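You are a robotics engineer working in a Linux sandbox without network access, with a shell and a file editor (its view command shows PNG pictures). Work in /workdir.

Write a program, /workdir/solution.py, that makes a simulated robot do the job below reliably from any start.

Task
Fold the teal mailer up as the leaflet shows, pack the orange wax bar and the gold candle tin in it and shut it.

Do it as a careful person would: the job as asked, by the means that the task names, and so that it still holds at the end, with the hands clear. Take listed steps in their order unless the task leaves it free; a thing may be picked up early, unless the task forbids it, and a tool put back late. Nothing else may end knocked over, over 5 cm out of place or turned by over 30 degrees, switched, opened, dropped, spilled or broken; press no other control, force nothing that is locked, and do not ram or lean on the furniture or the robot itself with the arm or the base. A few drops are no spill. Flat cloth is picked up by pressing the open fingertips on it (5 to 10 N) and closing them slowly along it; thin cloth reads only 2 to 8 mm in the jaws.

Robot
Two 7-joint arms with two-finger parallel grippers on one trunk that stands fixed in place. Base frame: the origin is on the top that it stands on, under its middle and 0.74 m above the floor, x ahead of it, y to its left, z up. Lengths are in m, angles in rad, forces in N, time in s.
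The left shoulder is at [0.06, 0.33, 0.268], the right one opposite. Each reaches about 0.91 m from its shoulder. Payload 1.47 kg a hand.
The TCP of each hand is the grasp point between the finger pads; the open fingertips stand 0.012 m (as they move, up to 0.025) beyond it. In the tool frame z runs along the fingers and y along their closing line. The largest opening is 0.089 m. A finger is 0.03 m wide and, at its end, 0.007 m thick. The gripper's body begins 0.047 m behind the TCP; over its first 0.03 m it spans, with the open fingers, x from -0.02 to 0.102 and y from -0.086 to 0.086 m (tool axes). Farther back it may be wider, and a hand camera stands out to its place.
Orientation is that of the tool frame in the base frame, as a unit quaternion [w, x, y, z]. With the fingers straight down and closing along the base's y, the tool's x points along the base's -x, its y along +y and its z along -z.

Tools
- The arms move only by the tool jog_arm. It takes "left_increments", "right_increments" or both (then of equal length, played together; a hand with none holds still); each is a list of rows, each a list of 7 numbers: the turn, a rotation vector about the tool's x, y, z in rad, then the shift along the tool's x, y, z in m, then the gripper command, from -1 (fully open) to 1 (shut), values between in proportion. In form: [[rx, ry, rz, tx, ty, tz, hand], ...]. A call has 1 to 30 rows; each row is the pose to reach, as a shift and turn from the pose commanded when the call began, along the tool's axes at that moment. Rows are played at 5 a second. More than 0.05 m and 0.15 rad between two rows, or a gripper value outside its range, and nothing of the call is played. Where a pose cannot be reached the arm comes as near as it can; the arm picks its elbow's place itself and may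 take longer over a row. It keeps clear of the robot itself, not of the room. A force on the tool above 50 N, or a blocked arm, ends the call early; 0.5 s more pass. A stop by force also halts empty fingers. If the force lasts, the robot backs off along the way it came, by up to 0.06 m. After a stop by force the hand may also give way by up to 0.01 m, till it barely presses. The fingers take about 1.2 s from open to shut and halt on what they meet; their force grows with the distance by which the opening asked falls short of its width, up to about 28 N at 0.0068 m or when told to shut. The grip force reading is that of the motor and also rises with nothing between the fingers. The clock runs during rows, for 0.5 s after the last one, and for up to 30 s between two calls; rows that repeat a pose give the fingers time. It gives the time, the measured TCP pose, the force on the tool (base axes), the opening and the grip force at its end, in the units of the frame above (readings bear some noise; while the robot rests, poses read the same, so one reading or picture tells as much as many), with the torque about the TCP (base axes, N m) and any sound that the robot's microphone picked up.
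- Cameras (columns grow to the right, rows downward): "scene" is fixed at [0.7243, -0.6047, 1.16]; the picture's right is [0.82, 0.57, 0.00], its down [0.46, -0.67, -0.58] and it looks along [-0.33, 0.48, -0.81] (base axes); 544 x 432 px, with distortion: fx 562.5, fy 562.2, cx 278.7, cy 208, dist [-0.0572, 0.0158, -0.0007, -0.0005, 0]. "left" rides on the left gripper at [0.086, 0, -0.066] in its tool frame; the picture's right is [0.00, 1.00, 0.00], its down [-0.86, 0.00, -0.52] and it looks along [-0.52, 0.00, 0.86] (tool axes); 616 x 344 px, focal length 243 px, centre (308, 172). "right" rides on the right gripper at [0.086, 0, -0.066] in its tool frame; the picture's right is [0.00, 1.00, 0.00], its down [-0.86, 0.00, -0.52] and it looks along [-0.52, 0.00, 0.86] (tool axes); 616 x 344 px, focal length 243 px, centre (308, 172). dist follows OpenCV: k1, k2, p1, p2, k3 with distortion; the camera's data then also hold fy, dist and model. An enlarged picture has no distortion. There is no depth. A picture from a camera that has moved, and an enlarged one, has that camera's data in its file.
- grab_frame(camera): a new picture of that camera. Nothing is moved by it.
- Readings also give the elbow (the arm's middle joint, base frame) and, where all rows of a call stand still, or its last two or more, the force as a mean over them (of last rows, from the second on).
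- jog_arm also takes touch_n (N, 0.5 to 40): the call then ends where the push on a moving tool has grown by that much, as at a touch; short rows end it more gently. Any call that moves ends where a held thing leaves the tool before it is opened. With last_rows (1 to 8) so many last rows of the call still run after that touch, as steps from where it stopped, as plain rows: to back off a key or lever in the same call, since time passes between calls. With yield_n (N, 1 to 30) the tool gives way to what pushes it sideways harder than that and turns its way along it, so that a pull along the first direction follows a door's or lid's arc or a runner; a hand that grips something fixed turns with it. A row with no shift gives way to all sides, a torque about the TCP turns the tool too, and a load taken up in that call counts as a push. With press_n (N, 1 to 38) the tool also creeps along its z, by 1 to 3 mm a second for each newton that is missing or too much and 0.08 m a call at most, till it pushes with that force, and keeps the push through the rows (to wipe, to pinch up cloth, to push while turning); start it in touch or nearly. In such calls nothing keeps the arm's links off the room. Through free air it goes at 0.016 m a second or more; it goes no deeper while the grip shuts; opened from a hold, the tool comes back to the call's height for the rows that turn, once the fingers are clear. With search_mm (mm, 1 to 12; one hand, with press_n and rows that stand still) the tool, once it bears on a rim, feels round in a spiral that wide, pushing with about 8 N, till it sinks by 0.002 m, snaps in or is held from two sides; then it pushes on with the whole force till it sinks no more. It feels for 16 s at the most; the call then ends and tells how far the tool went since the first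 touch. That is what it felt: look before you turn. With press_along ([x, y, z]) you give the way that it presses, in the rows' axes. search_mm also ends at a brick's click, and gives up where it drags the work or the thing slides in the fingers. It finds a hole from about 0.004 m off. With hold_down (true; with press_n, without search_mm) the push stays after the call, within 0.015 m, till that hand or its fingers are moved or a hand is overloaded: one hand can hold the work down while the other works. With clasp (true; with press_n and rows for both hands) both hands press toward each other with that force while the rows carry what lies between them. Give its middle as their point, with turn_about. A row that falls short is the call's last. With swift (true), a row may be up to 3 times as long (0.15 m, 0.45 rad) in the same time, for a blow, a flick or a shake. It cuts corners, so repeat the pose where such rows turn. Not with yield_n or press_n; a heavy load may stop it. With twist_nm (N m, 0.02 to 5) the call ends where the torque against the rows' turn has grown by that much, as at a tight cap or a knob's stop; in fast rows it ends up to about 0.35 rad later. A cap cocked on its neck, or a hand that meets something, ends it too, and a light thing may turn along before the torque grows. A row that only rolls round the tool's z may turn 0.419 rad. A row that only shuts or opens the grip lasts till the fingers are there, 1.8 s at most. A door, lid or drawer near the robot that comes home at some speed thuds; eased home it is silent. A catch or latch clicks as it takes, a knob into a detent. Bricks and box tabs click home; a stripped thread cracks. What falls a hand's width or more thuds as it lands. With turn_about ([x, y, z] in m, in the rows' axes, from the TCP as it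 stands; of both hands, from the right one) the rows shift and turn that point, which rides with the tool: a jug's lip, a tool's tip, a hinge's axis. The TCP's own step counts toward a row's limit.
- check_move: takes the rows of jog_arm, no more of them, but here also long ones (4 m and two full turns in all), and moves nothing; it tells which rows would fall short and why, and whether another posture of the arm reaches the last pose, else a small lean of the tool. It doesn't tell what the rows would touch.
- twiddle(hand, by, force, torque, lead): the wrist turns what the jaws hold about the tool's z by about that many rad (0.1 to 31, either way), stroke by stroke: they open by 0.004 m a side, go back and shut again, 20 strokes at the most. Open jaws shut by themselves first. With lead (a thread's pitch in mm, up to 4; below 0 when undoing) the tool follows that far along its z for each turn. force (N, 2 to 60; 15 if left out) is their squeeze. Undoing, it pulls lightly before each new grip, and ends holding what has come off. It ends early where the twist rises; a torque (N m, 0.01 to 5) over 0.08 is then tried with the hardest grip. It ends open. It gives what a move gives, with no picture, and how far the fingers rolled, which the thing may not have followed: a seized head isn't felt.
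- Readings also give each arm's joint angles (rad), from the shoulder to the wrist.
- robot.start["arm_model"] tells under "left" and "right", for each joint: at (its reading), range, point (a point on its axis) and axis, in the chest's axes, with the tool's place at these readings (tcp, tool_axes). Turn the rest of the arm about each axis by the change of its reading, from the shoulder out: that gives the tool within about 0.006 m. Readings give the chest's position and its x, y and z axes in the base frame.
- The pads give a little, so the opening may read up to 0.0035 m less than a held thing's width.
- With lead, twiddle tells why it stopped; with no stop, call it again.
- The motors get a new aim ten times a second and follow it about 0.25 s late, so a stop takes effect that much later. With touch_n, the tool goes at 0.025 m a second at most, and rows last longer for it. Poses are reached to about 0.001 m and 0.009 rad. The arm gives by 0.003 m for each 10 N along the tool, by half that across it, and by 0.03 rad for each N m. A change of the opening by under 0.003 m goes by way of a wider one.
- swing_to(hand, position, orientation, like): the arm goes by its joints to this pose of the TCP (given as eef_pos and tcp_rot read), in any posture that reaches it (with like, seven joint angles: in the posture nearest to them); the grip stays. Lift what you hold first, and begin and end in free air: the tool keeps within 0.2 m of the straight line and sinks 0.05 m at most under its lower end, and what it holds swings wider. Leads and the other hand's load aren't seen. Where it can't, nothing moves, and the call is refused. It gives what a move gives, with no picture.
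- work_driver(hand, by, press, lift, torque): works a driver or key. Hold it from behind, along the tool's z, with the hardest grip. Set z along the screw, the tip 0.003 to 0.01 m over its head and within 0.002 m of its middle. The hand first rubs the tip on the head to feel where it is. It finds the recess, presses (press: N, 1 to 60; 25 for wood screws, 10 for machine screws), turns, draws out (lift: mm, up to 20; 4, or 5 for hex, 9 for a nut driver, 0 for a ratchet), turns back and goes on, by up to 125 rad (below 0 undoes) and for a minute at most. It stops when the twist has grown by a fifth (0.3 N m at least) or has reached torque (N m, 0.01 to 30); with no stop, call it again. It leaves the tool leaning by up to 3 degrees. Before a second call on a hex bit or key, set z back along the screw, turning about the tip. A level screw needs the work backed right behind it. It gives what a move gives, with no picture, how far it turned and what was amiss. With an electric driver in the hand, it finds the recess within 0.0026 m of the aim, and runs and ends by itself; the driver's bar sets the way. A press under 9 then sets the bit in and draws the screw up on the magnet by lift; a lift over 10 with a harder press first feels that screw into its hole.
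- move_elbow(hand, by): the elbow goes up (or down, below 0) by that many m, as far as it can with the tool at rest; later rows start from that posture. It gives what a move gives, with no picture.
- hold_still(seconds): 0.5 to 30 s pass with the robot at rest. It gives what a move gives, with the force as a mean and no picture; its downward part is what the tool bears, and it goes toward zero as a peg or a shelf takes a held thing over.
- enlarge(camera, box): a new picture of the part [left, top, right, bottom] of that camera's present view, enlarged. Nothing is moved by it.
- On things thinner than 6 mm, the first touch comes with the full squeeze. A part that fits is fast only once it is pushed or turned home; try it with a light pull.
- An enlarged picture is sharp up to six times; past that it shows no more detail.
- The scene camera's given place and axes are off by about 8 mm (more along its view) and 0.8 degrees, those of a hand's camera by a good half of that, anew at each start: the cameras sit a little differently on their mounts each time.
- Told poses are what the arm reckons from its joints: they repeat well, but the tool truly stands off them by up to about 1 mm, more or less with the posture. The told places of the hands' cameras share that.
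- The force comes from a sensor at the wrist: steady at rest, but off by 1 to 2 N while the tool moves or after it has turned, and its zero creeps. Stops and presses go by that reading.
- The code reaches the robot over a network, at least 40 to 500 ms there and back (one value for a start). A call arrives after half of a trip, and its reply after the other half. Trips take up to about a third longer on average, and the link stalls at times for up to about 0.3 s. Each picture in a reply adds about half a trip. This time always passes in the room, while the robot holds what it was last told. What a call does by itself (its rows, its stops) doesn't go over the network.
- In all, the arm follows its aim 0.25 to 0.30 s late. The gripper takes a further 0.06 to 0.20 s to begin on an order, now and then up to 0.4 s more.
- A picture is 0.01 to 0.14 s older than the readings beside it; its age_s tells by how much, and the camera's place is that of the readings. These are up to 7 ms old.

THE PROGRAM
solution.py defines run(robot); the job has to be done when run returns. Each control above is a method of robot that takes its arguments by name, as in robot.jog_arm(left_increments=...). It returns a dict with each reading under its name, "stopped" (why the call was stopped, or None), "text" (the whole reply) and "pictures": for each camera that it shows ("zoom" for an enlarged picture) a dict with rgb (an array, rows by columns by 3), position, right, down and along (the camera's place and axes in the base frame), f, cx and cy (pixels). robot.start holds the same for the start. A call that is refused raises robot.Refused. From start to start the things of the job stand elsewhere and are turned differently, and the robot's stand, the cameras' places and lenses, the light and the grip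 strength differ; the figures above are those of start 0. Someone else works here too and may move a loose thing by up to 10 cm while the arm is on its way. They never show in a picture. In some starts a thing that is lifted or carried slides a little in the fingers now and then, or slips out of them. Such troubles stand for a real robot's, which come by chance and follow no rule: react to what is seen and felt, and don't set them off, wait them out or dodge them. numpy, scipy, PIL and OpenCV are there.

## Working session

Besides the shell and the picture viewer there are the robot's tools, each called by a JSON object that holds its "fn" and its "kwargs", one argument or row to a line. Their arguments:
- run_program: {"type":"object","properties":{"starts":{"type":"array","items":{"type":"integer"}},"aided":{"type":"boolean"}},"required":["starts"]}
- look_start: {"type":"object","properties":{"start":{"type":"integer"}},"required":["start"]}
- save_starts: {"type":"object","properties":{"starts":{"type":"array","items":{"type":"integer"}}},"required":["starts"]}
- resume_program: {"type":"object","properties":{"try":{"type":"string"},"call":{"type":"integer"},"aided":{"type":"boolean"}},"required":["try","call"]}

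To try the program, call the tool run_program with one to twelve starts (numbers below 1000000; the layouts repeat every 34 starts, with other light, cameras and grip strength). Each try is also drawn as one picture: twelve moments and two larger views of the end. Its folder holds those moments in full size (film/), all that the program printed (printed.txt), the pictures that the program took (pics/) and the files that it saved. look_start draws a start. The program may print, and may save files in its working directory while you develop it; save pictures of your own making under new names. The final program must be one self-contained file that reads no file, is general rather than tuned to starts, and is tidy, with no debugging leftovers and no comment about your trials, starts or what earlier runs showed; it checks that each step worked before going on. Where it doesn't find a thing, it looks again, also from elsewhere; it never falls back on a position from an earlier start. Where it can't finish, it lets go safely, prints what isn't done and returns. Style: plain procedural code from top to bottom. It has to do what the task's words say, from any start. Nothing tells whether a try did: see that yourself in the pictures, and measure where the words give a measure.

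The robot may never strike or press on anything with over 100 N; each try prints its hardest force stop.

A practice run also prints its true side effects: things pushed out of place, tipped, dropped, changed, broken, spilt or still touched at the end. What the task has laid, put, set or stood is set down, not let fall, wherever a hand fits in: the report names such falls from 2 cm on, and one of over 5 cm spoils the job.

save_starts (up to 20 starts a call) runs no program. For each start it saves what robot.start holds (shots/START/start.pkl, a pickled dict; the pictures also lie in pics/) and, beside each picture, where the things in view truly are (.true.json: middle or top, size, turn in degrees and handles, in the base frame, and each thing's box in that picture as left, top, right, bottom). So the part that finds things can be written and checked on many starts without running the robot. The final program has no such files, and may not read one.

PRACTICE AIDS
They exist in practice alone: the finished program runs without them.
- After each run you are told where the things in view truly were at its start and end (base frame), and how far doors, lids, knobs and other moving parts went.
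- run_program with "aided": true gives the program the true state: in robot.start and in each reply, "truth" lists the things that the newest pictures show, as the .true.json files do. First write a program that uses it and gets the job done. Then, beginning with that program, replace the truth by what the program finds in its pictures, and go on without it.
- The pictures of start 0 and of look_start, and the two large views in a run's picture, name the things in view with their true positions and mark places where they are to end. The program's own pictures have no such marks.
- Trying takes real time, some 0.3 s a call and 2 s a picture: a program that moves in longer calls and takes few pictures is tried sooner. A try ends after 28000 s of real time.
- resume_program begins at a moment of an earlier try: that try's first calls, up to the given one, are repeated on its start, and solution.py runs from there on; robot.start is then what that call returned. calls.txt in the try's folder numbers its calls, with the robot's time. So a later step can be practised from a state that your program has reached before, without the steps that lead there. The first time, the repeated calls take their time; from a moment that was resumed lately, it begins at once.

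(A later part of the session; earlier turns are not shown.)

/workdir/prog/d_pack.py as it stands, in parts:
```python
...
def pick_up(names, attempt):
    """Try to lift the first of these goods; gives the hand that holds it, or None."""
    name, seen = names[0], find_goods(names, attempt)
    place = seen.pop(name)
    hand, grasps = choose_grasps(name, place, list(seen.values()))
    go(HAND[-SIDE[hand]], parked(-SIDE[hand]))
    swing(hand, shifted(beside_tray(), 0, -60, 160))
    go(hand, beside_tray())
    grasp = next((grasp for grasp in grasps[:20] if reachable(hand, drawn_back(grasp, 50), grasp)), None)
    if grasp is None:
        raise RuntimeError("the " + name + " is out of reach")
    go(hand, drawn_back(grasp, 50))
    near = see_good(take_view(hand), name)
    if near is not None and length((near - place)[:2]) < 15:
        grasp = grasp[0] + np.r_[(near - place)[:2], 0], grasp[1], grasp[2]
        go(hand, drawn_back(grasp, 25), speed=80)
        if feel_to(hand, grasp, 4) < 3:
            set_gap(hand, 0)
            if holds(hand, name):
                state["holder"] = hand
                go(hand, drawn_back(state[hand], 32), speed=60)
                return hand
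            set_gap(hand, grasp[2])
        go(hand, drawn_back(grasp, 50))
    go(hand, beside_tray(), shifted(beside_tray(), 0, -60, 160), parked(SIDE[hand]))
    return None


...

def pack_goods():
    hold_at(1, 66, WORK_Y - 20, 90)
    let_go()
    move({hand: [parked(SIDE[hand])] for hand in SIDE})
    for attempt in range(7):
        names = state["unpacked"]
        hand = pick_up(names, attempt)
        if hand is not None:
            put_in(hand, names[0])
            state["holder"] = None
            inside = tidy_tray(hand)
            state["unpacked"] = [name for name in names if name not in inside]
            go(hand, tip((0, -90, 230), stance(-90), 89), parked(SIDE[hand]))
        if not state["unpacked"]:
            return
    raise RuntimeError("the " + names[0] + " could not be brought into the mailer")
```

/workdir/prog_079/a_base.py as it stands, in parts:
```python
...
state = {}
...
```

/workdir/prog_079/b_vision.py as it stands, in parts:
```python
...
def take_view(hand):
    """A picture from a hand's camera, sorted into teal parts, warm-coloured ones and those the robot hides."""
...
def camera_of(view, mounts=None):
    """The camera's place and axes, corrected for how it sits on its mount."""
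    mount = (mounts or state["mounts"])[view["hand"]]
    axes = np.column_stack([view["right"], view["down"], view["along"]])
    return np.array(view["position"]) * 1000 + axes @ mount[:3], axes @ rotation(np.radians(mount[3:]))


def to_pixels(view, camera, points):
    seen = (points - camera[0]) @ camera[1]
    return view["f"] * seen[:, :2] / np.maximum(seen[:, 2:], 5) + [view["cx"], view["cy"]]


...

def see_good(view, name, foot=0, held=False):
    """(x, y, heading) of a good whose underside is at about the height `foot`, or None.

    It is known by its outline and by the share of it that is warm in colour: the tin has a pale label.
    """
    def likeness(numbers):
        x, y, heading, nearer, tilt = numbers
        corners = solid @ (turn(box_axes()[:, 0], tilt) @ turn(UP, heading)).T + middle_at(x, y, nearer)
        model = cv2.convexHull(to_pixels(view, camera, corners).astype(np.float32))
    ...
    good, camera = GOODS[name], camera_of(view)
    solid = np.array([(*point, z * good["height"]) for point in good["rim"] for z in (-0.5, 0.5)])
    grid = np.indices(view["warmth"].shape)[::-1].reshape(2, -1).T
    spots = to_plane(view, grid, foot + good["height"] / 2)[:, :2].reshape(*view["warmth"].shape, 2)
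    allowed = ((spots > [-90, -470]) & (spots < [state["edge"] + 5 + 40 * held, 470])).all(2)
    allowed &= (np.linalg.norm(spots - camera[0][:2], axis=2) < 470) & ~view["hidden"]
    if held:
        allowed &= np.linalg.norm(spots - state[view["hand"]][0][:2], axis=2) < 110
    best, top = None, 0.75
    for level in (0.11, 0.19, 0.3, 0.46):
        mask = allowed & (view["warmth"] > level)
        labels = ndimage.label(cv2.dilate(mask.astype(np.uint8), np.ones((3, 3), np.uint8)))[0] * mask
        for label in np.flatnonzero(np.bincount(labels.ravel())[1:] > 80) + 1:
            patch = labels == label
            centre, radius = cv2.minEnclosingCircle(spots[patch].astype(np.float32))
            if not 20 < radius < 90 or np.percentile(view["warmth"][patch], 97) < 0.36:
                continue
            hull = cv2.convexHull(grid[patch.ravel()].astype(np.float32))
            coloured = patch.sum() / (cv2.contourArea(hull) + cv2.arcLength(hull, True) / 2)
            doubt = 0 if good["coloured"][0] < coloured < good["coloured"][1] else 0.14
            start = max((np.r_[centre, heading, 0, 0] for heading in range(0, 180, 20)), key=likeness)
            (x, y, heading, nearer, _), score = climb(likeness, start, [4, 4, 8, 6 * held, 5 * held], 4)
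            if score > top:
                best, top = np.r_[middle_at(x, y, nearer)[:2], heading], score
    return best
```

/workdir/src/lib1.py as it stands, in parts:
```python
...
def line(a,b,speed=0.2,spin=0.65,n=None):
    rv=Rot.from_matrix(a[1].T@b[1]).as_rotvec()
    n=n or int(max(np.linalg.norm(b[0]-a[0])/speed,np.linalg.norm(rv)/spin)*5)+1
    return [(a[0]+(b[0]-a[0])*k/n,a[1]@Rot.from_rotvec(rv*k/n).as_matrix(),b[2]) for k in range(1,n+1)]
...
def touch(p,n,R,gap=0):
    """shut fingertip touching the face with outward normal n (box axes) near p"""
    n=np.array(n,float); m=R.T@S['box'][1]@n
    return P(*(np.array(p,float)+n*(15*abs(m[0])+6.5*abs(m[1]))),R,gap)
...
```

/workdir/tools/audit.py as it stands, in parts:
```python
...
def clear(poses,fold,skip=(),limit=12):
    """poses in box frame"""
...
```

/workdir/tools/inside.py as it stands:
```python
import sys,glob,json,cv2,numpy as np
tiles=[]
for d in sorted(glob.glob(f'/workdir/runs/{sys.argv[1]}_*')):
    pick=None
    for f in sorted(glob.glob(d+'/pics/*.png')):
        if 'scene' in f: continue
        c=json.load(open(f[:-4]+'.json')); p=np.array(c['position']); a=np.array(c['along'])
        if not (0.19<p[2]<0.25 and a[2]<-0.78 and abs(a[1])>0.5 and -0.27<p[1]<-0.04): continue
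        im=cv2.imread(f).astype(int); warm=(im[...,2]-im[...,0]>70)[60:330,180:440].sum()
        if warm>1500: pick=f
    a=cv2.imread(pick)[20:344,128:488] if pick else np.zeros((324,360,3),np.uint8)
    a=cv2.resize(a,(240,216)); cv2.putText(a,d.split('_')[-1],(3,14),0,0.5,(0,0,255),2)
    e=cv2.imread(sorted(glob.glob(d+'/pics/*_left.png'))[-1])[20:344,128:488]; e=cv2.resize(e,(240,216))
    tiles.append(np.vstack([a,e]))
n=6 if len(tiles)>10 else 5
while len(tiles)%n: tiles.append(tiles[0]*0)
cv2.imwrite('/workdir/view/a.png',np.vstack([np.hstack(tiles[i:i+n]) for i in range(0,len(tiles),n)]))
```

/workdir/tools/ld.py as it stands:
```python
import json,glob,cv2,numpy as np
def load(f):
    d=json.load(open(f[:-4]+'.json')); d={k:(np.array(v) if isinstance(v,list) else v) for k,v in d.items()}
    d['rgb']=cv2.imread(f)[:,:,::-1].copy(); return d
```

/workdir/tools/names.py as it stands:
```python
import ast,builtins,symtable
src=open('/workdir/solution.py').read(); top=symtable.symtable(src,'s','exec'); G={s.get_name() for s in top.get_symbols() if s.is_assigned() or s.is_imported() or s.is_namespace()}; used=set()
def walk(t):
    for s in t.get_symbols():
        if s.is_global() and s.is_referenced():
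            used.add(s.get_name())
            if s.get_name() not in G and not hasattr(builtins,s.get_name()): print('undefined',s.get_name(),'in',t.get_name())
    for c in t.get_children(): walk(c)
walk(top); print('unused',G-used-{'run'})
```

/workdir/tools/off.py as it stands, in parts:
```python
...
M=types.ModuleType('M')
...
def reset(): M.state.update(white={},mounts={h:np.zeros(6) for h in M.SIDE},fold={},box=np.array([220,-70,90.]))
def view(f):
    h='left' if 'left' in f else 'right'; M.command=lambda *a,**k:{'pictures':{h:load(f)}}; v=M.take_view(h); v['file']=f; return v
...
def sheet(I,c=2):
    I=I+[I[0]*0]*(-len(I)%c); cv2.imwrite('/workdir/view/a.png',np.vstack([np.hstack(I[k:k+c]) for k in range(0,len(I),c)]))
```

View /workdir/view/a.png

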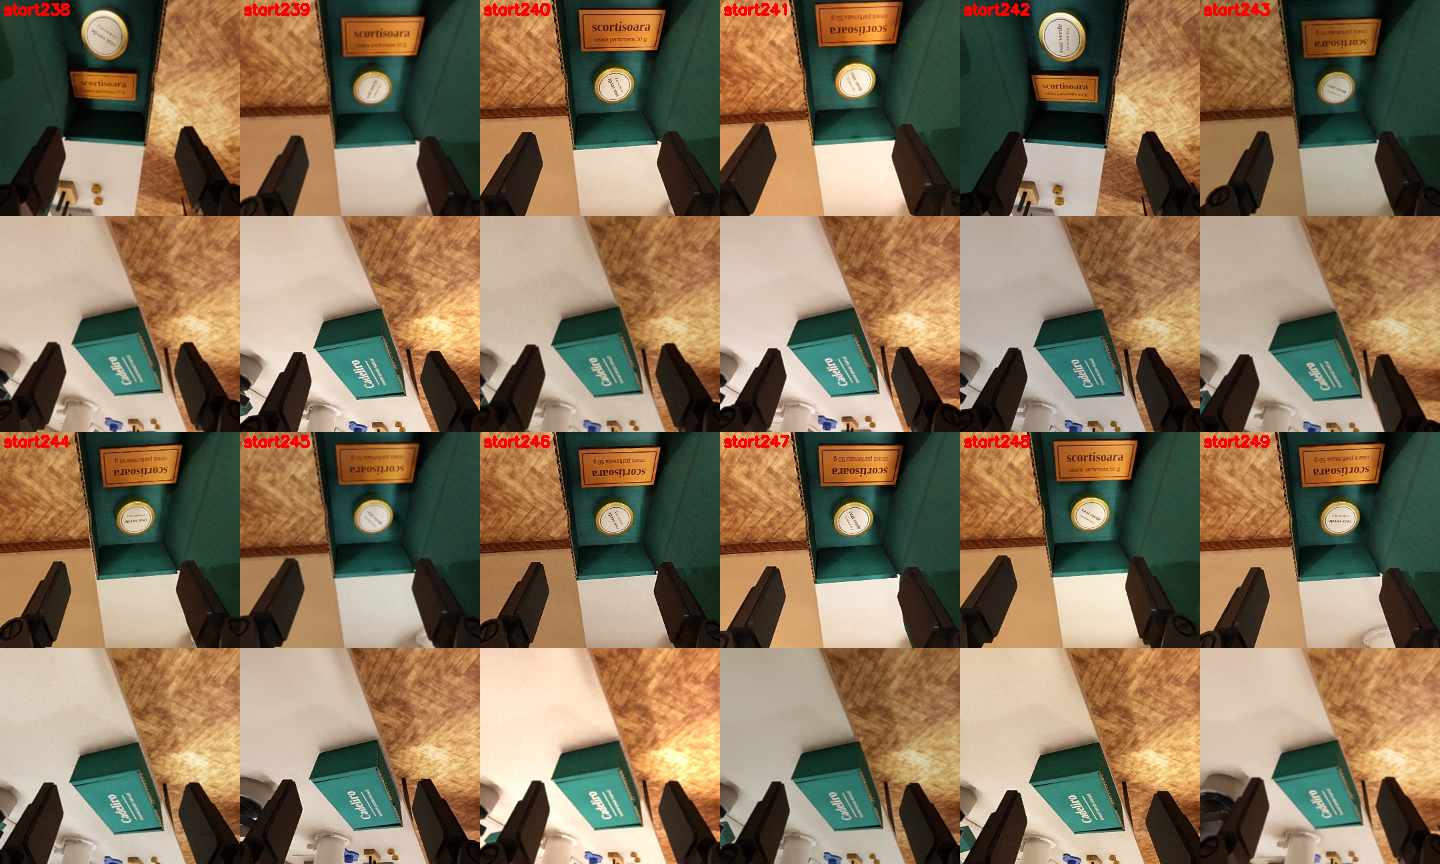

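```bash
cd /workdir && python - <<'P'
import cv2,numpy as np
d='runs/080_start261/pics/'
I=[cv2.imread(d+n+'.png') for n in ('257_left','264_right','268_left','275_left','278_left','286_left')]
cv2.imwrite('view/b.png',np.vstack([np.hstack(I[i:i+2]) for i in (0,2,4)]))
P
sed -n 1,75p prog/b_vision.py
```

```text
# ---------------------------------------------------------------- the mailer's shape

def blank_panels():
    """name: (parent, a point of its crease, the way it extends, its outline), all lying flat."""
    def both_halves(half):
        return half + [(-u, v) for u, v in reversed(half)]

    panels = {
        "floor": (None, None, None, both_halves([(98.3, -56.5), (98.3, 56.5)])),
        "front": ("floor", (0, -56.5), (0, -1), both_halves([(95, -56.5), (95, -119), (10, -119), (5, -109)])),
        "back": ("floor", (0, 56.5), (0, 1), both_halves([(95, 56.5), (95, 119.1)])),
        "lid": ("back", (0, 119.1), (0, 1), both_halves([(87.2, 119.1), (87.2, 229.5)])),
        "flap": ("lid", (0, 229.5), (0, 1), both_halves([(81, 229.5), (80, 268), (75, 279), (64, 284)]))}
    ear = [(95, 59.5), (141, 59.5), (146.5, 64), (146.5, 101), (121, 115), (95, 116.5)]
    wing = [(87.2, 121.5), (100, 125), (112, 133), (124, 145), (139.5, 168), (139.5, 201), (87.2, 221)]
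    for side in (1, -1):
        for name, parent, outline in (
                ("front ear", "front", [(u, -v) for u, v in ear]),
                ("back ear", "back", ear),
                ("wing", "lid", wing),
                ("outer", "floor", [(98.3, -57.5), (161.3, -57.5), (161.3, 57.5), (98.3, 57.5)]),
                ("top", ("outer", side), [(161.3, -53.5), (168.1, -53.5), (168.1, 53.5), (161.3, 53.5)]),
                ("inner", ("top", side), [(168.1, -53.5), (229, -50), (229, 50), (168.1, 53.5)])):
            panels[name, side] = (parent, (side * outline[0][0], 0), (side, 0),
                                  [(side * u, v) for u, v in outline])
    return panels


PANELS = blank_panels()


def folded_panels(fold):
    """Each panel's corners and normal in the mailer's frame, for these crease angles."""
    placed, shape = {}, []
    for name, (parent, crease, way, outline) in PANELS.items():
        matrix, shift = placed.get(parent, (np.eye(3), 1.5 * UP))
        if fold.get(name):
            step, pivot = turn([way[1], -way[0], 0], fold[name]), np.r_[crease, 0]
            matrix, shift = matrix @ step, shift + matrix @ (pivot - step @ pivot)
        placed[name] = matrix, shift
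        shape.append((np.array(outline) @ matrix[:, :2].T + shift, matrix[:, 2]))
    return shape


# ---------------------------------------------------------------- cameras

def take_view(hand):
    """A picture from a hand's camera, sorted into teal parts, warm-coloured ones and those the robot hides."""
    view = dict(command("grab_frame", camera=hand)["pictures"][hand], hand=hand)
    rgb = cv2.GaussianBlur(view["rgb"].astype(np.float32), (0, 0), 0.6)
    palest = rgb[rgb.min(2) >= np.percentile(rgb.min(2), 85)]
    white = state["white"].setdefault(hand, np.median(palest, 0))
    red, green, blue = np.moveaxis(rgb * white.mean() / white, 2, 0)
    view["teal"] = (green - red) / (green + red + 20) - 0.1
    view["warmth"] = (red - blue) / palest.mean()
    black = (red < 0.4 * palest.mean()) & (red < 1.7 * blue + 10)
    view["hidden"] = (black | arm_mask(view, HAND[-SIDE[hand]])) & (view["teal"] < 0)
    votes = np.where(view["teal"] > 0, 1, np.where(view["hidden"], 0, -1)).astype(np.float32)
    view["votes"] = cv2.resize(votes, None, fx=0.25, fy=0.25, interpolation=cv2.INTER_AREA)
    return view


def arm_mask(view, hand):
    """The pixels that an arm may cover."""
    camera, mask = camera_of(view), np.zeros(view["teal"].shape, np.uint8)
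    for middle, radius in itertools.chain(*arm_balls(hand, state["reading"][hand + "_joint angles"])):
        depth = (middle - camera[0]) @ camera[1][:, 2]
        if depth > 1.5 * radius:
            cv2.circle(mask, to_pixels(view, camera, middle[None])[0].astype(int).tolist(),
                       int(1.1 * view["f"] * radius / depth), 1, -1)
    return mask > 0


def camera_of(view, mounts=None):
    """The camera's place and axes, corrected for how it sits on its mount."""
```

View /workdir/view/b.png

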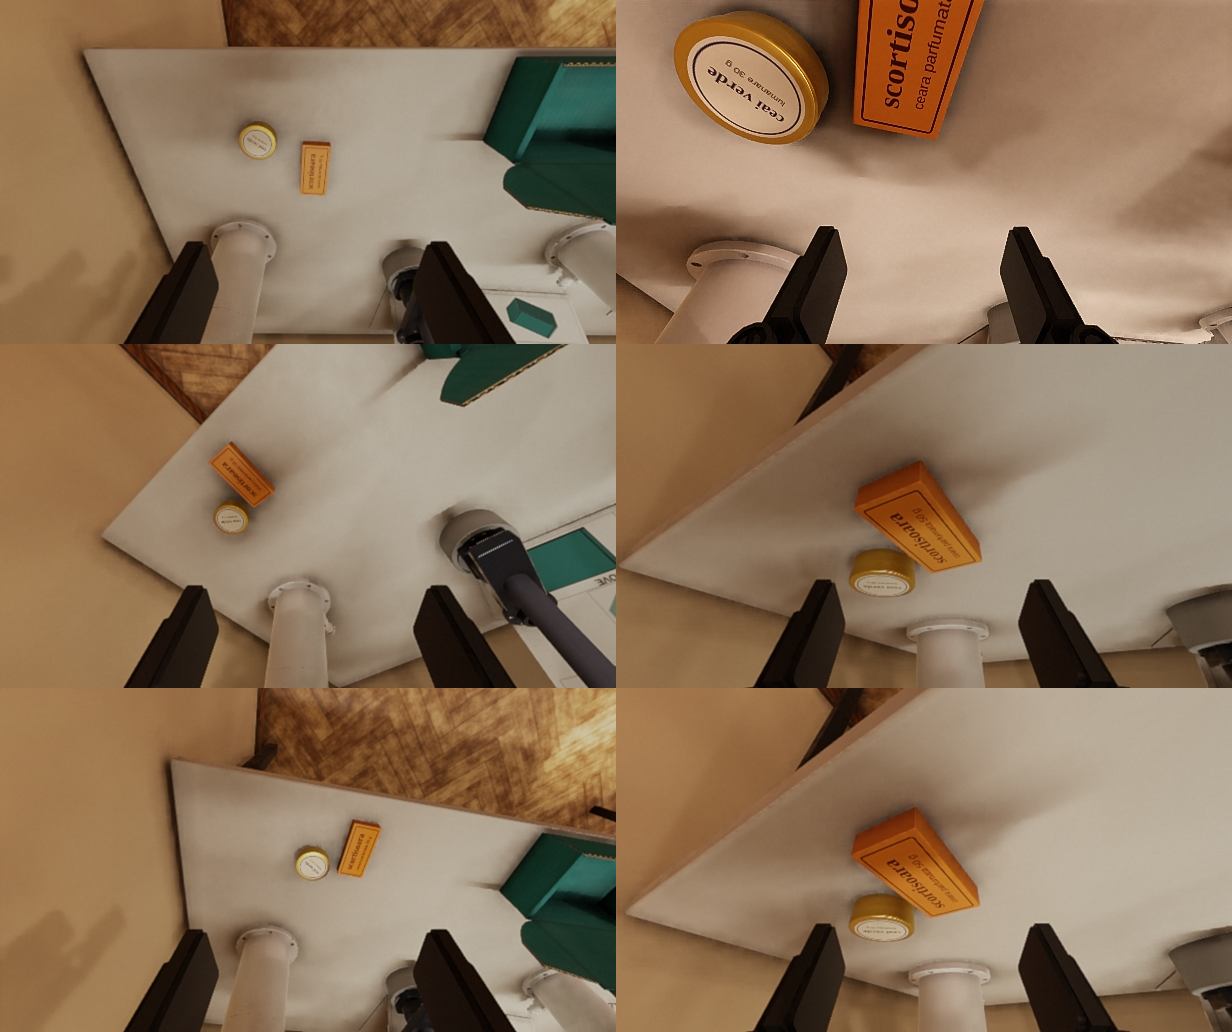

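```bash
cd /workdir && ls tools; grep -l see_good tools/* *.py 2>/dev/null; cat runs/080_start261/pics/275_left.json; cat tools/gr2.py; nproc
```

```text
audit.py
b
bb.py
dry.py
dry2.py
dryall.py
ears.py
ed.py
f
fitik.py
fits.py
gall.py
gd.py
goods.py
gr.py
gr2.py
hand.py
inside.py
layouts.json
ld.py
line.py
m.py
mk
mkx
names.py
off.py
parts.py
pc.py
post.py
probe.py
push.py
rect.py
s
summ.py
sw.py
tr.py
tools/dry2.py
tools/goods.py
final_067.py
final_070.py
final_079.py
solution.py
{"position": [0.4282, 0.1448, 0.1084], "right": [-0.5141, -0.8578, 0.0009], "down": [-0.5382, 0.3235, 0.7782], "along": [-0.6678, 0.3996, -0.628], "f": 242.6, "cx": 308.0, "cy": 172.0, "age_s": 0.051}import pickle,glob,re,time,sys
exec(open('/workdir/solution.py').read())
for d in sorted(sum((glob.glob('/workdir/runs/'+a) for a in sys.argv[1:]),[])):
    state.update(pickle.load(open(d+'/stage7.pkl','rb'))[2]); state['box']=np.array([state['edge']-66,-155,90.])
    P=[]
    for l in open(d+'/say.txt'):
        m=re.search(r'see wax bar  \((\S+) (\S+) (\S+)\)',l)
        if m:
            p=np.array(m.groups(),float)
            if not P or length(p[:2]-P[-1][:2])>15: P.append(p)
    for p in P+([np.r_[to_base((200,-5,0))[:2],0],np.r_[to_base((200,29,0))[:2],0]] if d[-1] in '25' else []):
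        t=time.time(); h,G=choose_grasps('wax bar',p,[]); s=''
        for g in G[:3]: s+=' (h%.0f l%.0f o%.0f)'%(atan2(g[1][1,0],g[1][0,0]),np.degrees(np.arccos(-g[1][2,2])),length((g[0]+g[1][:,2]*tip_reach(42))[:2]-p[:2]))
        print(d[-8:],p,h,s,'%.1fs'%(time.time()-t))
2
```

```bash
cd /workdir && cat tools/goods.py; cat tools/off.py | head -40; ls runs | awk -F_ '{print $1}' | uniq -c | tail -22 | tr '\n' ';'
```

```text
# offline test of see_good on logged pictures
import sys,pickle; sys.path.insert(0,'/workdir/tools')
from off import *
def frames(d):
    L=[f for f in sorted(glob.glob(d+'/pics/*.png')) if not os.path.basename(f).startswith('000')]
    G=[]; T={}
    for l in open(d+'/log.jsonl'):
        e=json.loads(l)
        for t in e['r'].get('truth') or []: T[t['name']]=t
        if e['name']=='grab_frame': G.append((e['n'],e['args']['camera'],dict(T),R))
        elif 'left_eef_pos' in e['r']: R=e['r']
    if len(L)!=len(G): print('skip',d,len(L),len(G)); return
    for f,g in zip(L,G):
        if g[1]!='scene': yield (f,)+g
if __name__=='__main__':
  bad=[]; E=[]; N=0
  for r in sys.argv[1:]:
    for d in sorted(glob.glob(f'/workdir/runs/{r}*')):
        p=sorted(glob.glob(d+'/stage[1-9].pkl'))
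        if not p: continue
        M.state.update(pickle.load(open(p[0],'rb'))[2])
        p5=[pickle.load(open(d+f'/stage{k}.pkl','rb'))[1] if os.path.exists(d+f'/stage{k}.pkl') else (0 if k==5 and p[0][-5]>'5' else 9999) for k in (5,6)]
        for f,n,h,T,R in frames(d):
            if not (n<11 or p5[0]+3<n<p5[1]): continue
            M.state['reading']=R; v=view(f)
            for name,full in (('wax bar','orange wax bar'),('candle tin','gold candle tin')):
                if full not in T: continue
                c=np.array(T[full]['centre'])*1000; px=M.to_pixels(v,M.camera_of(v),c[None])[0]
                vis=25<px[0]<590 and 25<px[1]<320 and v['rgb'][int(px[1]),int(px[0]),0]>70 and c[1]>0 and np.linalg.norm(c[:2]-M.camera_of(v)[0][:2])<420
                foot=c[2]-M.GOODS[name]['height']/2; foot=30 if foot>15 else 0
                o=M.see_good(v,name,foot); N+=vis
                e=None if o is None else np.linalg.norm(o[:2]-c[:2])
                if vis and e is not None: E.append(e)
                if (vis and o is None) or (e is not None and e>8): print(f[14:],n,name,c.round(),px.round(),o); bad.append((v,px))
  print(N,'visible',len(E),'seen; err mean %.1f max %.1f'%(np.mean(E),np.max(E)))
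  I=[]
  for v,px in bad[:12]:
    im=v['rgb'][:,:,::-1].copy(); im[v['hidden']]//=2; im=cv2.getRectSubPix(im,(150,150),tuple(map(float,px))); I.append(im)
  if I: sheet(I,6)
# offline helpers: load the program, feed it saved pictures
import sys,glob,json,os,time; sys.path.insert(0,'/workdir/tools')
from ld import *
import types
M=types.ModuleType('M')
for f in sorted(glob.glob('/workdir/prog/[a-y]_*.py')): exec(compile(open(f).read(),f,'exec'),M.__dict__)
np.set_printoptions(precision=2,suppress=True,linewidth=200)
def reset(): M.state.update(white={},mounts={h:np.zeros(6) for h in M.SIDE},fold={},box=np.array([220,-70,90.]))
def view(f):
    h='left' if 'left' in f else 'right'; M.command=lambda *a,**k:{'pictures':{h:load(f)}}; v=M.take_view(h); v['file']=f; return v
def draw(v,sc=1):
    S=M.state; im=v['rgb'][:,:,::-1].copy(); im[v['hidden']]=(90,0,90); im=cv2.resize(im,None,fx=sc,fy=sc); sh=M.folded_panels(S['fold'])
    ch,n,off=M.match_outline(v,S['box'],sh,S['mounts'],3); px=M.outline_pixels(v,S['box'],sh,S['mounts'])[ch]
    for p,o in zip(px,off): cv2.circle(im,tuple(np.round((p+.5)*sc-.5).astype(int)),1,(0,255,255) if abs(o)<2 else (0,0,255),-1)
    cv2.putText(im,os.path.basename(v['file'])[:-4],(3,14),0,0.5,(255,0,0),1)
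    return im
def sheet(I,c=2):
    I=I+[I[0]*0]*(-len(I)%c); cv2.imwrite('/workdir/view/a.png',np.vstack([np.hstack(I[k:k+c]) for k in range(0,len(I),c)]))
      8 059;      8 060;     10 061;      3 062;      1 063;      1 064;     12 065;      1 066;     10 067;      1 068;     12 069;     12 070;      1 071;      1 072;      1 073;      1 074;      1 075;     12 076;      1 077;      1 078;     12 079;     12 080;
```

```bash
cd /workdir && cat > tools/hue.py <<'P'
import sys,pickle; sys.path.insert(0,'/workdir/tools')
from off import *
from scipy import ndimage
def hue_of(f,white):
    rgb=cv2.GaussianBlur(load(f)['rgb'].astype(np.float32),(0,0),0.6)
    pal=rgb[rgb.min(2)>=np.percentile(rgb.min(2),85)]
    if white is None: return np.median(pal,0)
    r,g,b=np.moveaxis(rgb*white.mean()/white,2,0)
    return (r-b)/pal.mean(),(g-b)/np.maximum(r-b,1)
I=[]
for d,names in (('080_start261',('257_left','264_right','268_left','275_left','278_left','286_left')),):
    for n in names:
        h=n.split('_')[1]; first=[f for f in sorted(glob.glob(f'runs/{d}/pics/*_{h}.png'))][1]
        w,hu=hue_of(f'runs/{d}/pics/{n}.png',hue_of(first,None))
        im=np.zeros((*w.shape,3),np.uint8)
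        for lo,c in ((0,(0,0,255)),(0.45,(0,128,255)),(0.5,(0,255,255)),(0.55,(0,255,0)),(0.6,(255,255,0)),(0.65,(255,0,0)),(0.7,(255,0,255))): im[(w>0.19)&(hu>lo)]=c
        I.append(im[:260,40:420])
sheet(I,3)
P
python tools/hue.py
```

```text
(no output)
```

View /workdir/view/a.png

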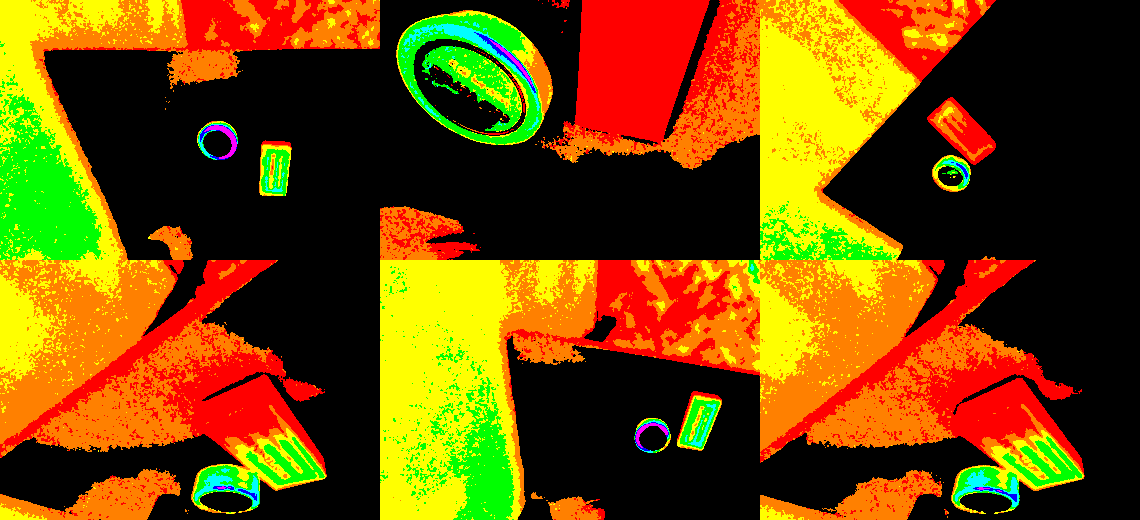

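```bash
cd /workdir && python - <<'P'
import sys
sys.path.insert(0,'tools'); from ed import *
rep('''def see_good(view, name, foot=0, held=False):''','''def patches_in(mask, cut):
    """The connected patches of a mask, if need be cut at their waist, where two things touch."""
    joined = cv2.dilate(mask.astype(np.uint8), np.ones((3, 3), np.uint8))
    for outline in cv2.findContours(joined, cv2.RETR_EXTERNAL, cv2.CHAIN_APPROX_NONE)[0] if cut else ():
        dents = cv2.convexityDefects(outline, np.sort(cv2.convexHull(outline, returnPoints=False), 0))
        if dents is not None and len(dents) > 1:
            deepest = sorted(dents.reshape(-1, 4), key=lambda dent: dent[3])[-2:]
            cv2.line(joined, *[outline[dent[2], 0].tolist() for dent in deepest], 0, 2)
    labels = ndimage.label(joined)[0] * mask
    return [labels == label for label in np.flatnonzero(np.bincount(labels.ravel())[1:] > 80) + 1]


def see_good(view, name, foot=0, held=False, cut=False):''')
rep('''        mask = allowed & (view["warmth"] > level)
        labels = ndimage.label(cv2.dilate(mask.astype(np.uint8), np.ones((3, 3), np.uint8)))[0] * mask
        for label in np.flatnonzero(np.bincount(labels.ravel())[1:] > 80) + 1:
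            patch = labels == label
''','''        for patch in patches_in(allowed & (view["warmth"] > level), cut):
''')
rep('''    best, top = None, 0.75
''','''    best, top = None, 0.8 if cut else 0.75
''')
rep('''heading], score
    return best
''','''heading], score
    return see_good(view, name, foot, held, cut=True) if best is None and not cut else best
''')
P
cat > tools/cut.py <<'P'
# where does the cut pass find something that the plain pass does not?
import sys,pickle,re; sys.path.insert(0,'/workdir/tools')
from off import *
base=pickle.load(open('runs/077_start232/stage8.pkl','rb'))[2]
M.arm_mask=lambda v,h: np.zeros(v['teal'].shape,bool)
see=M.see_good; used=[]
def spy(*a,**k): used.append(k.get('cut',False)); return see(*a,**k)
M.see_good=spy
for d in sorted(sum((glob.glob('runs/'+a) for a in sys.argv[3:]),[])):
    M.state.update(base); reset(); M.state['edge']=350 if len(sys.argv)>4 or '*' in sys.argv[3] else 403
    F=[f for f in sorted(glob.glob(d+'/pics/*.png')) if 'scene' not in f and '/000_' not in f]
    for f in F[:2]: view(f)
    n=0
    for f in F[int(sys.argv[1]):int(sys.argv[2])]:
        v=view(f)
        for name in M.GOODS:
            used.clear(); t=time.time(); o=M.see_good(v,name); n+=1
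            if o is not None and any(used): print(f[5:],name,'CUT',o,'%.1fs'%(time.time()-t))
    print(d,n,'calls',flush=True)
P
timeout 250 python tools/cut.py 56 76 080_start261
```

```text
080_start261/pics/275_left.png wax bar CUT [311.22 213.22  -1.  ] 2.4s
080_start261/pics/275_left.png candle tin CUT [271.81 283.14  41.  ] 2.5s
080_start261/pics/286_left.png wax bar CUT [311.24 213.45  -1.  ] 2.2s
080_start261/pics/286_left.png candle tin CUT [271.47 283.38  10.  ] 2.3s
080_start261/pics/297_left.png wax bar CUT [311.34 213.82  -1.  ] 2.4s
080_start261/pics/297_left.png candle tin CUT [271.34 284.    11.  ] 2.5s
080_start261/pics/307_left.png wax bar CUT [311.02 213.4   -1.  ] 2.5s
080_start261/pics/307_left.png candle tin CUT [271.66 283.54  40.  ] 2.6s
080_start261/pics/318_left.png wax bar CUT [310.79 213.2   -1.  ] 2.2s
080_start261/pics/318_left.png candle tin CUT [271.07 283.8   11.  ] 2.1s
080_start261/pics/329_left.png wax bar CUT [310.97 213.43  -1.  ] 2.4s
080_start261/pics/329_left.png candle tin CUT [271.3  283.98  11.  ] 2.5s
runs/080_start261 40 calls
```

```bash
cd /workdir && python - <<'P'
import sys
sys.path.insert(0,'tools'); from ed import *
rep('''    near = see_good(take_view(hand), name)
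''','''    near = see_good(take_view(hand), name)
    if near is None and attempt > 2:
        near = place
''')
rep('''            return
    raise RuntimeError("the " + names[0] + " could not be brought''','''            return
    state["unpacked"] = state["unpacked"][::-1]
    raise RuntimeError("the " + names[0] + " could not be brought''')
rep('''def pack_goods():
''','''def pack_goods():
    """Bring the goods in one by one; where one cannot be had, the other comes first at the next try."""
''')
P
tools/mk final && python tools/names.py
(timeout 280 python tools/cut.py 54 74 '079_start23*' '079_start24[0-3]' > /tmp/c1.txt &
timeout 280 python tools/cut.py 54 74 '079_start24[4-9]*' > /tmp/c2.txt; wait); cat /tmp/c1.txt /tmp/c2.txt
```

```text
unused set()
runs/079_start238 40 calls
runs/079_start239 40 calls
runs/079_start240 40 calls
runs/079_start241 40 calls
runs/079_start242 40 calls
runs/079_start243 40 calls
079_start244/pics/314_right.png candle tin CUT [ 327.92 -123.93   18.  ] 0.2s
runs/079_start244 40 calls
079_start245/pics/275_right.png wax bar CUT [158.29  47.85  82.  ] 0.7s
079_start245/pics/277_right.png wax bar CUT [158.31  46.2   88.  ] 0.7s
runs/079_start245 40 calls
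runs/079_start246 40 calls
079_start247/pics/307_right.png candle tin CUT [ 331.8  -118.24   18.  ] 0.2s
runs/079_start247 40 calls
runs/079_start248 40 calls
079_start249/pics/244_left.png wax bar CUT [327.36 -59.41  90.  ] 0.7s
runs/079_start249 40 calls
```

```bash
cd /workdir && python - <<'P'
import sys; sys.path.insert(0,'tools')
from off import *
import pickle
M.state.update(pickle.load(open('runs/077_start232/stage8.pkl','rb'))[2]); reset()
I=[]
for f,p in (('079_start245/pics/275_right',(158,48)),('079_start249/pics/244_left',(327,-59))):
    v=view('runs/'+f+'.png'); im=v['rgb'][:,:,::-1].copy(); px=M.to_pixels(v,M.camera_of(v),np.array([[*p,9.]]))[0]
    cv2.circle(im,tuple(map(int,px)),6,(0,0,255),2); I.append(im)
sheet(I,2)
P
```

```text
(no output)
```

View /workdir/view/a.png

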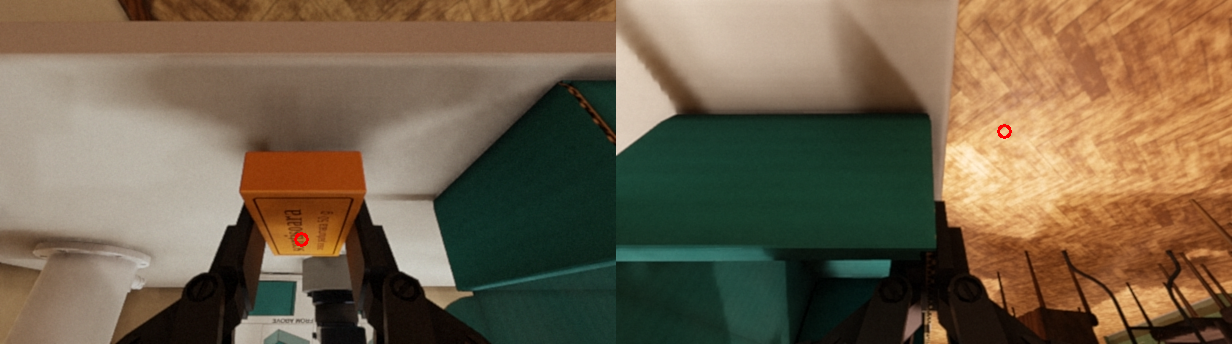

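```bash
cd /workdir && cp solution.py final_081.py && cp -r prog prog_081 && python tools/inside.py 080 && cp view/a.png view/in080.png
```

```text
(no output)
```

{"fn": "run_program", "kwargs": {
  "starts": [261,262,263,264,265,266,267,268,269,270,271,272]
}}

```text
start 261: the program ran to its end; ended at 705 s after 322 calls; force stops 0; side effects: none; picture: runs/081_start261/film.png
truly, at the start (base frame, m): teal mailer middle [0.233, -0.142, 0.002], turned 118.0 degrees; orange wax bar middle [0.233, 0.194, 0.009], turned -3.0 degrees; teal mailer inside top [0.23, -0.144, 0.003], turned 118.0 degrees; gold candle tin middle [0.283, 0.277, 0.01], turned 53.0 degrees; teal mailer left front ear middle [0.366, -0.208, 0.002], turned to -0.0 degrees (shut 90.0, open 0.0); teal mailer left outer wall middle [0.294, -0.257, 0.002], turned to 0.0 degrees (shut 90.0, open 0.0); teal mailer left wall top middle [0.31, -0.288, 0.002], turned to 0.0 degrees (shut 90.0, open 0.0); teal mailer front wall middle [0.311, -0.101, 0.002], turned to 0.0 degrees (shut 90.0, open 0.0); teal mailer left inner wall middle [0.326, -0.319, 0.002], turned to 0.0 degrees (shut 90.0, open 0.0); teal mailer left back ear middle [0.212, -0.289, 0.002], turned to 0.0 degrees (shut 90.0, open 0.0); teal mailer right front ear middle [0.254, 0.004, 0.002], turned to -0.0 degrees (shut 90.0, open 0.0); teal mailer back wall middle [0.155, -0.183, 0.002], turned to -0.0 degrees (shut 90.0, open 0.0); teal mailer right outer wall middle [0.173, -0.027, 0.002], turned to -0.0 degrees (shut 90.0, open 0.0); teal mailer left lid wing middle [0.13, -0.321, 0.002], turned to 0.0 degrees (shut 90.0, open 0.0); teal mailer right inner wall middle [0.14, 0.034, 0.002], turned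 to 0.0 degrees (shut 90.0, open 0.0); teal mailer right wall top middle [0.156, 0.004, 0.002], turned to 0.0 degrees (shut 90.0, open 0.0)
truly, at the end (base frame, m): teal mailer right wall top middle [0.348, 0.058, 0.064], turned to 92.5 degrees (shut 90.0, open 0.0); teal mailer left wall top middle [0.345, -0.132, 0.064], turned to 92.6 degrees (shut 90.0, open 0.0); teal mailer right outer wall middle [0.348, 0.062, 0.033], turned to 89.6 degrees (shut 90.0, open 0.0); teal mailer left outer wall middle [0.345, -0.135, 0.033], turned to 89.6 degrees (shut 90.0, open 0.0); teal mailer right lid wing middle [0.347, 0.051, 0.039], turned to 89.2 degrees (shut 90.0, open 0.0); teal mailer left lid wing middle [0.345, -0.124, 0.039], turned to 89.3 degrees (shut 90.0, open 0.0); teal mailer right inner wall middle [0.348, 0.055, 0.033], turned to 86.8 degrees (shut 90.0, open 0.0); teal mailer left inner wall middle [0.345, -0.128, 0.033], turned to 86.8 degrees (shut 90.0, open 0.0); teal mailer lid middle [0.346, -0.037, 0.062], turned to 91.2 degrees (shut 90.0, open 0.0); teal mailer front wall middle [0.404, -0.038, 0.033], turned to 89.1 degrees (shut 90.0, open 0.0); teal mailer back wall middle [0.291, -0.036, 0.033], turned to 91.2 degrees (shut 90.0, open 0.0); thumb nut middle [0.293, -0.515, 0.008], turned -90.0 degrees; vent pipe middle [0.208, -0.522, 0.039], turned -90.0 degrees; pipe rack middle [0.208, -0.55, 0.01], turned 90.0 degrees; vent pipe middle [0.208, -0.578, 0.039], turned -90.0 degrees
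truly, parts that move: teal mailer left front ear turns from 90 (shut) to 0 (open) degrees: -0 at the start, -14.7 to 148.7 on the way, 89.5 at the end; teal mailer left outer wall turns from 90 (shut) to 0 (open) degrees: 0 at the start, 0 to 90.4 on the way, 89.6 at the end; teal mailer left wall top turns from 90 (shut) to 0 (open) degrees: 0 at the start, 0 to 98.5 on the way, 92.6 at the end; teal mailer front wall turns from 90 (shut) to 0 (open) degrees: 0 at the start, 0 to 142 on the way, 89.1 at the end; teal mailer left inner wall turns from 90 (shut) to 0 (open) degrees: 0 at the start, 0 to 109.3 on the way, 86.8 at the end; teal mailer left back ear turns from 90 (shut) to 0 (open) degrees: 0 at the start, -29.7 to 141.7 on the way, 89.5 at the end; teal mailer right front ear turns from 90 (shut) to 0 (open) degrees: -0 at the start, -14.7 to 151.9 on the way, 89.5 at the end; teal mailer back wall turns from 90 (shut) to 0 (open) degrees: -0 at the start, -1.2 to 148.7 on the way, 91.2 at the end
The mailer is folded, packed and shut.

start 262: the program ran to its end; ended at 573 s after 326 calls; force stops 0; side effects: none; picture: runs/081_start262/film.png
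truly, at the start (base frame, m): teal mailer middle [0.213, -0.022, 0.002], turned 66.0 degrees; orange wax bar middle [0.218, 0.345, 0.009], turned 177.0 degrees; teal mailer inside top [0.21, -0.02, 0.003], turned 66.0 degrees; gold candle tin middle [0.204, 0.224, 0.01], turned 43.0 degrees; teal mailer right front ear middle [0.341, 0.054, 0.002], turned to -0.0 degrees (shut 90.0, open 0.0); teal mailer front wall middle [0.294, -0.057, 0.002], turned to 0.0 degrees (shut 90.0, open 0.0); teal mailer right wall top middle [0.279, 0.129, 0.002], turned to 0.0 degrees (shut 90.0, open 0.0); teal mailer right outer wall middle [0.265, 0.097, 0.002], turned to -0.0 degrees (shut 90.0, open 0.0); teal mailer right inner wall middle [0.293, 0.161, 0.002], turned to 0.0 degrees (shut 90.0, open 0.0); teal mailer left front ear middle [0.245, -0.166, 0.002], turned to -0.0 degrees (shut 90.0, open 0.0)
truly, at the end (base frame, m): teal mailer right wall top middle [0.301, 0.058, 0.064], turned to 92.6 degrees (shut 90.0, open 0.0); teal mailer left wall top middle [0.296, -0.132, 0.064], turned to 92.1 degrees (shut 90.0, open 0.0); teal mailer right outer wall middle [0.301, 0.061, 0.033], turned to 89.6 degrees (shut 90.0, open 0.0); teal mailer right lid wing middle [0.3, 0.05, 0.039], turned to 89.0 degrees (shut 90.0, open 0.0); teal mailer right inner wall middle [0.301, 0.054, 0.033], turned to 86.7 degrees (shut 90.0, open 0.0); teal mailer left outer wall middle [0.296, -0.136, 0.033], turned to 89.6 degrees (shut 90.0, open 0.0); teal mailer left lid wing middle [0.295, -0.124, 0.039], turned to 89.1 degrees (shut 90.0, open 0.0); teal mailer left inner wall middle [0.296, -0.128, 0.033], turned to 87.2 degrees (shut 90.0, open 0.0); teal mailer lid middle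 [0.298, -0.037, 0.062], turned to 91.2 degrees (shut 90.0, open 0.0); teal mailer front wall middle [0.355, -0.039, 0.033], turned to 89.1 degrees (shut 90.0, open 0.0); teal mailer tuck flap middle [0.352, -0.039, 0.032], turned to 88.4 degrees (shut 90.0, open 0.0); teal mailer back wall middle [0.243, -0.035, 0.033], turned to 91.2 degrees (shut 90.0, open 0.0); thumb nut middle [0.243, -0.465, 0.008], turned -90.0 degrees; vent pipe middle [0.158, -0.472, 0.039], turned -90.0 degrees; pipe rack middle [0.158, -0.5, 0.01], turned 90.0 degrees; vent pipe middle [0.158, -0.528, 0.039], turned -90.0 degrees
truly, parts that move: teal mailer right front ear turns from 90 (shut) to 0 (open) degrees: -0 at the start, -17.2 to 151.5 on the way, 89.5 at the end; teal mailer front wall turns from 90 (shut) to 0 (open) degrees: 0 at the start, 0 to 142.7 on the way, 89.1 at the end; teal mailer right wall top turns from 90 (shut) to 0 (open) degrees: 0 at the start, 0 to 99.1 on the way, 92.6 at the end; teal mailer right outer wall turns from 90 (shut) to 0 (open) degrees: -0 at the start, -0.1 to 90.4 on the way, 89.6 at the end; teal mailer right inner wall turns from 90 (shut) to 0 (open) degrees: 0 at the start, 0 to 109.3 on the way, 86.7 at the end; teal mailer left front ear turns from 90 (shut) to 0 (open) degrees: -0 at the start, -17.2 to 149.7 on the way, 89.5 at the end; teal mailer left outer wall turns from 90 (shut) to 0 (open) degrees: 0 at the start, 0 to 90.4 on the way, 89.6 at the end; teal mailer left wall top turns from 90 (shut) to 0 (open) degrees: 0 at the start, 0 to 99.1 on the way, 92.1 at the end
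The mailer is folded, packed and shut.

start 263: the program ran to its end; ended at 622 s after 355 calls; force stops 0; side effects: none; picture: runs/081_start263/film.png
truly, at the start (base frame, m): teal mailer middle [0.262, -0.112, 0.002], turned 101.0 degrees; orange wax bar middle [0.284, 0.213, 0.009], turned 96.0 degrees; teal mailer inside top [0.258, -0.112, 0.003], turned 101.0 degrees; gold candle tin middle [0.365, 0.219, 0.01], turned 85.0 degrees; teal mailer left front ear middle [0.371, -0.212, 0.002], turned to -0.0 degrees (shut 90.0, open 0.0); teal mailer front wall middle [0.348, -0.094, 0.002], turned to 0.0 degrees (shut 90.0, open 0.0); teal mailer left outer wall middle [0.288, -0.239, 0.002], turned to 0.0 degrees (shut 90.0, open 0.0); teal mailer left wall top middle [0.295, -0.273, 0.002], turned to 0.0 degrees (shut 90.0, open 0.0); teal mailer left inner wall middle [0.302, -0.307, 0.002], turned to 0.0 degrees (shut 90.0, open 0.0); teal mailer right front ear middle [0.324, 0.023, 0.002], turned to -0.0 degrees (shut 90.0, open 0.0); teal mailer left back ear middle [0.201, -0.246, 0.002], turned to 0.0 degrees (shut 90.0, open 0.0); teal mailer back wall middle [0.176, -0.129, 0.002], turned to -0.0 degrees (shut 90.0, open 0.0); teal mailer right outer wall middle [0.237, 0.016, 0.002], turned to -0.0 degrees (shut 90.0, open 0.0); teal mailer right wall top middle [0.23, 0.05, 0.002], turned to 0.0 degrees (shut 90.0, open 0.0); teal mailer right inner wall middle [0.223, 0.084, 0.002], turned to 0.0 degrees (shut 90.0, open 0.0); teal mailer right back ear middle [0.154, -0.011, 0.002], turned to 0.0 degrees (shut 90.0, open 0.0)
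truly, at the end (base frame, m): teal mailer right wall top middle [0.345, 0.061, 0.064], turned to 92.4 degrees (shut 90.0, open 0.0); teal mailer left wall top middle [0.343, -0.13, 0.064], turned to 92.3 degrees (shut 90.0, open 0.0); teal mailer right outer wall middle [0.345, 0.064, 0.033], turned to 89.6 degrees (shut 90.0, open 0.0); teal mailer right lid wing middle [0.344, 0.052, 0.039], turned to 90.1 degrees (shut 90.0, open 0.0); teal mailer right inner wall middle [0.345, 0.057, 0.033], turned to 86.9 degrees (shut 90.0, open 0.0); teal mailer left outer wall middle [0.343, -0.133, 0.033], turned to 89.6 degrees (shut 90.0, open 0.0); teal mailer left lid wing middle [0.343, -0.122, 0.039], turned to 89.0 degrees (shut 90.0, open 0.0); teal mailer left inner wall middle [0.344, -0.126, 0.033], turned to 87.0 degrees (shut 90.0, open 0.0); teal mailer lid middle [0.344, -0.035, 0.062], turned to 91.2 degrees (shut 90.0, open 0.0); teal mailer front wall middle [0.401, -0.035, 0.033], turned to 89.1 degrees (shut 90.0, open 0.0); teal mailer back wall middle [0.288, -0.034, 0.033], turned to 91.2 degrees (shut 90.0, open 0.0); thumb nut middle [0.293, -0.515, 0.008], turned -90.0 degrees; vent pipe middle [0.208, -0.522, 0.039], turned -90.0 degrees; pipe rack middle [0.208, -0.55, 0.01], turned 90.0 degrees; vent pipe middle [0.208, -0.578, 0.039], turned -90.0 degrees
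truly, parts that move: teal mailer left front ear turns from 90 (shut) to 0 (open) degrees: -0 at the start, -9.5 to 150.5 on the way, 89.5 at the end; teal mailer front wall turns from 90 (shut) to 0 (open) degrees: 0 at the start, 0 to 139.5 on the way, 89.1 at the end; teal mailer left outer wall turns from 90 (shut) to 0 (open) degrees: 0 at the start, 0 to 90.4 on the way, 89.6 at the end; teal mailer left wall top turns from 90 (shut) to 0 (open) degrees: 0 at the start, 0 to 97.9 on the way, 92.3 at the end; teal mailer left inner wall turns from 90 (shut) to 0 (open) degrees: 0 at the start, 0 to 109.3 on the way, 87 at the end; teal mailer right front ear turns from 90 (shut) to 0 (open) degrees: -0 at the start, -9.5 to 150.3 on the way, 89.5 at the end; teal mailer left back ear turns from 90 (shut) to 0 (open) degrees: 0 at the start, -28.6 to 139.6 on the way, 89.5 at the end; teal mailer back wall turns from 90 (shut) to 0 (open) degrees: -0 at the start, -1.3 to 148.4 on the way, 91.2 at the end
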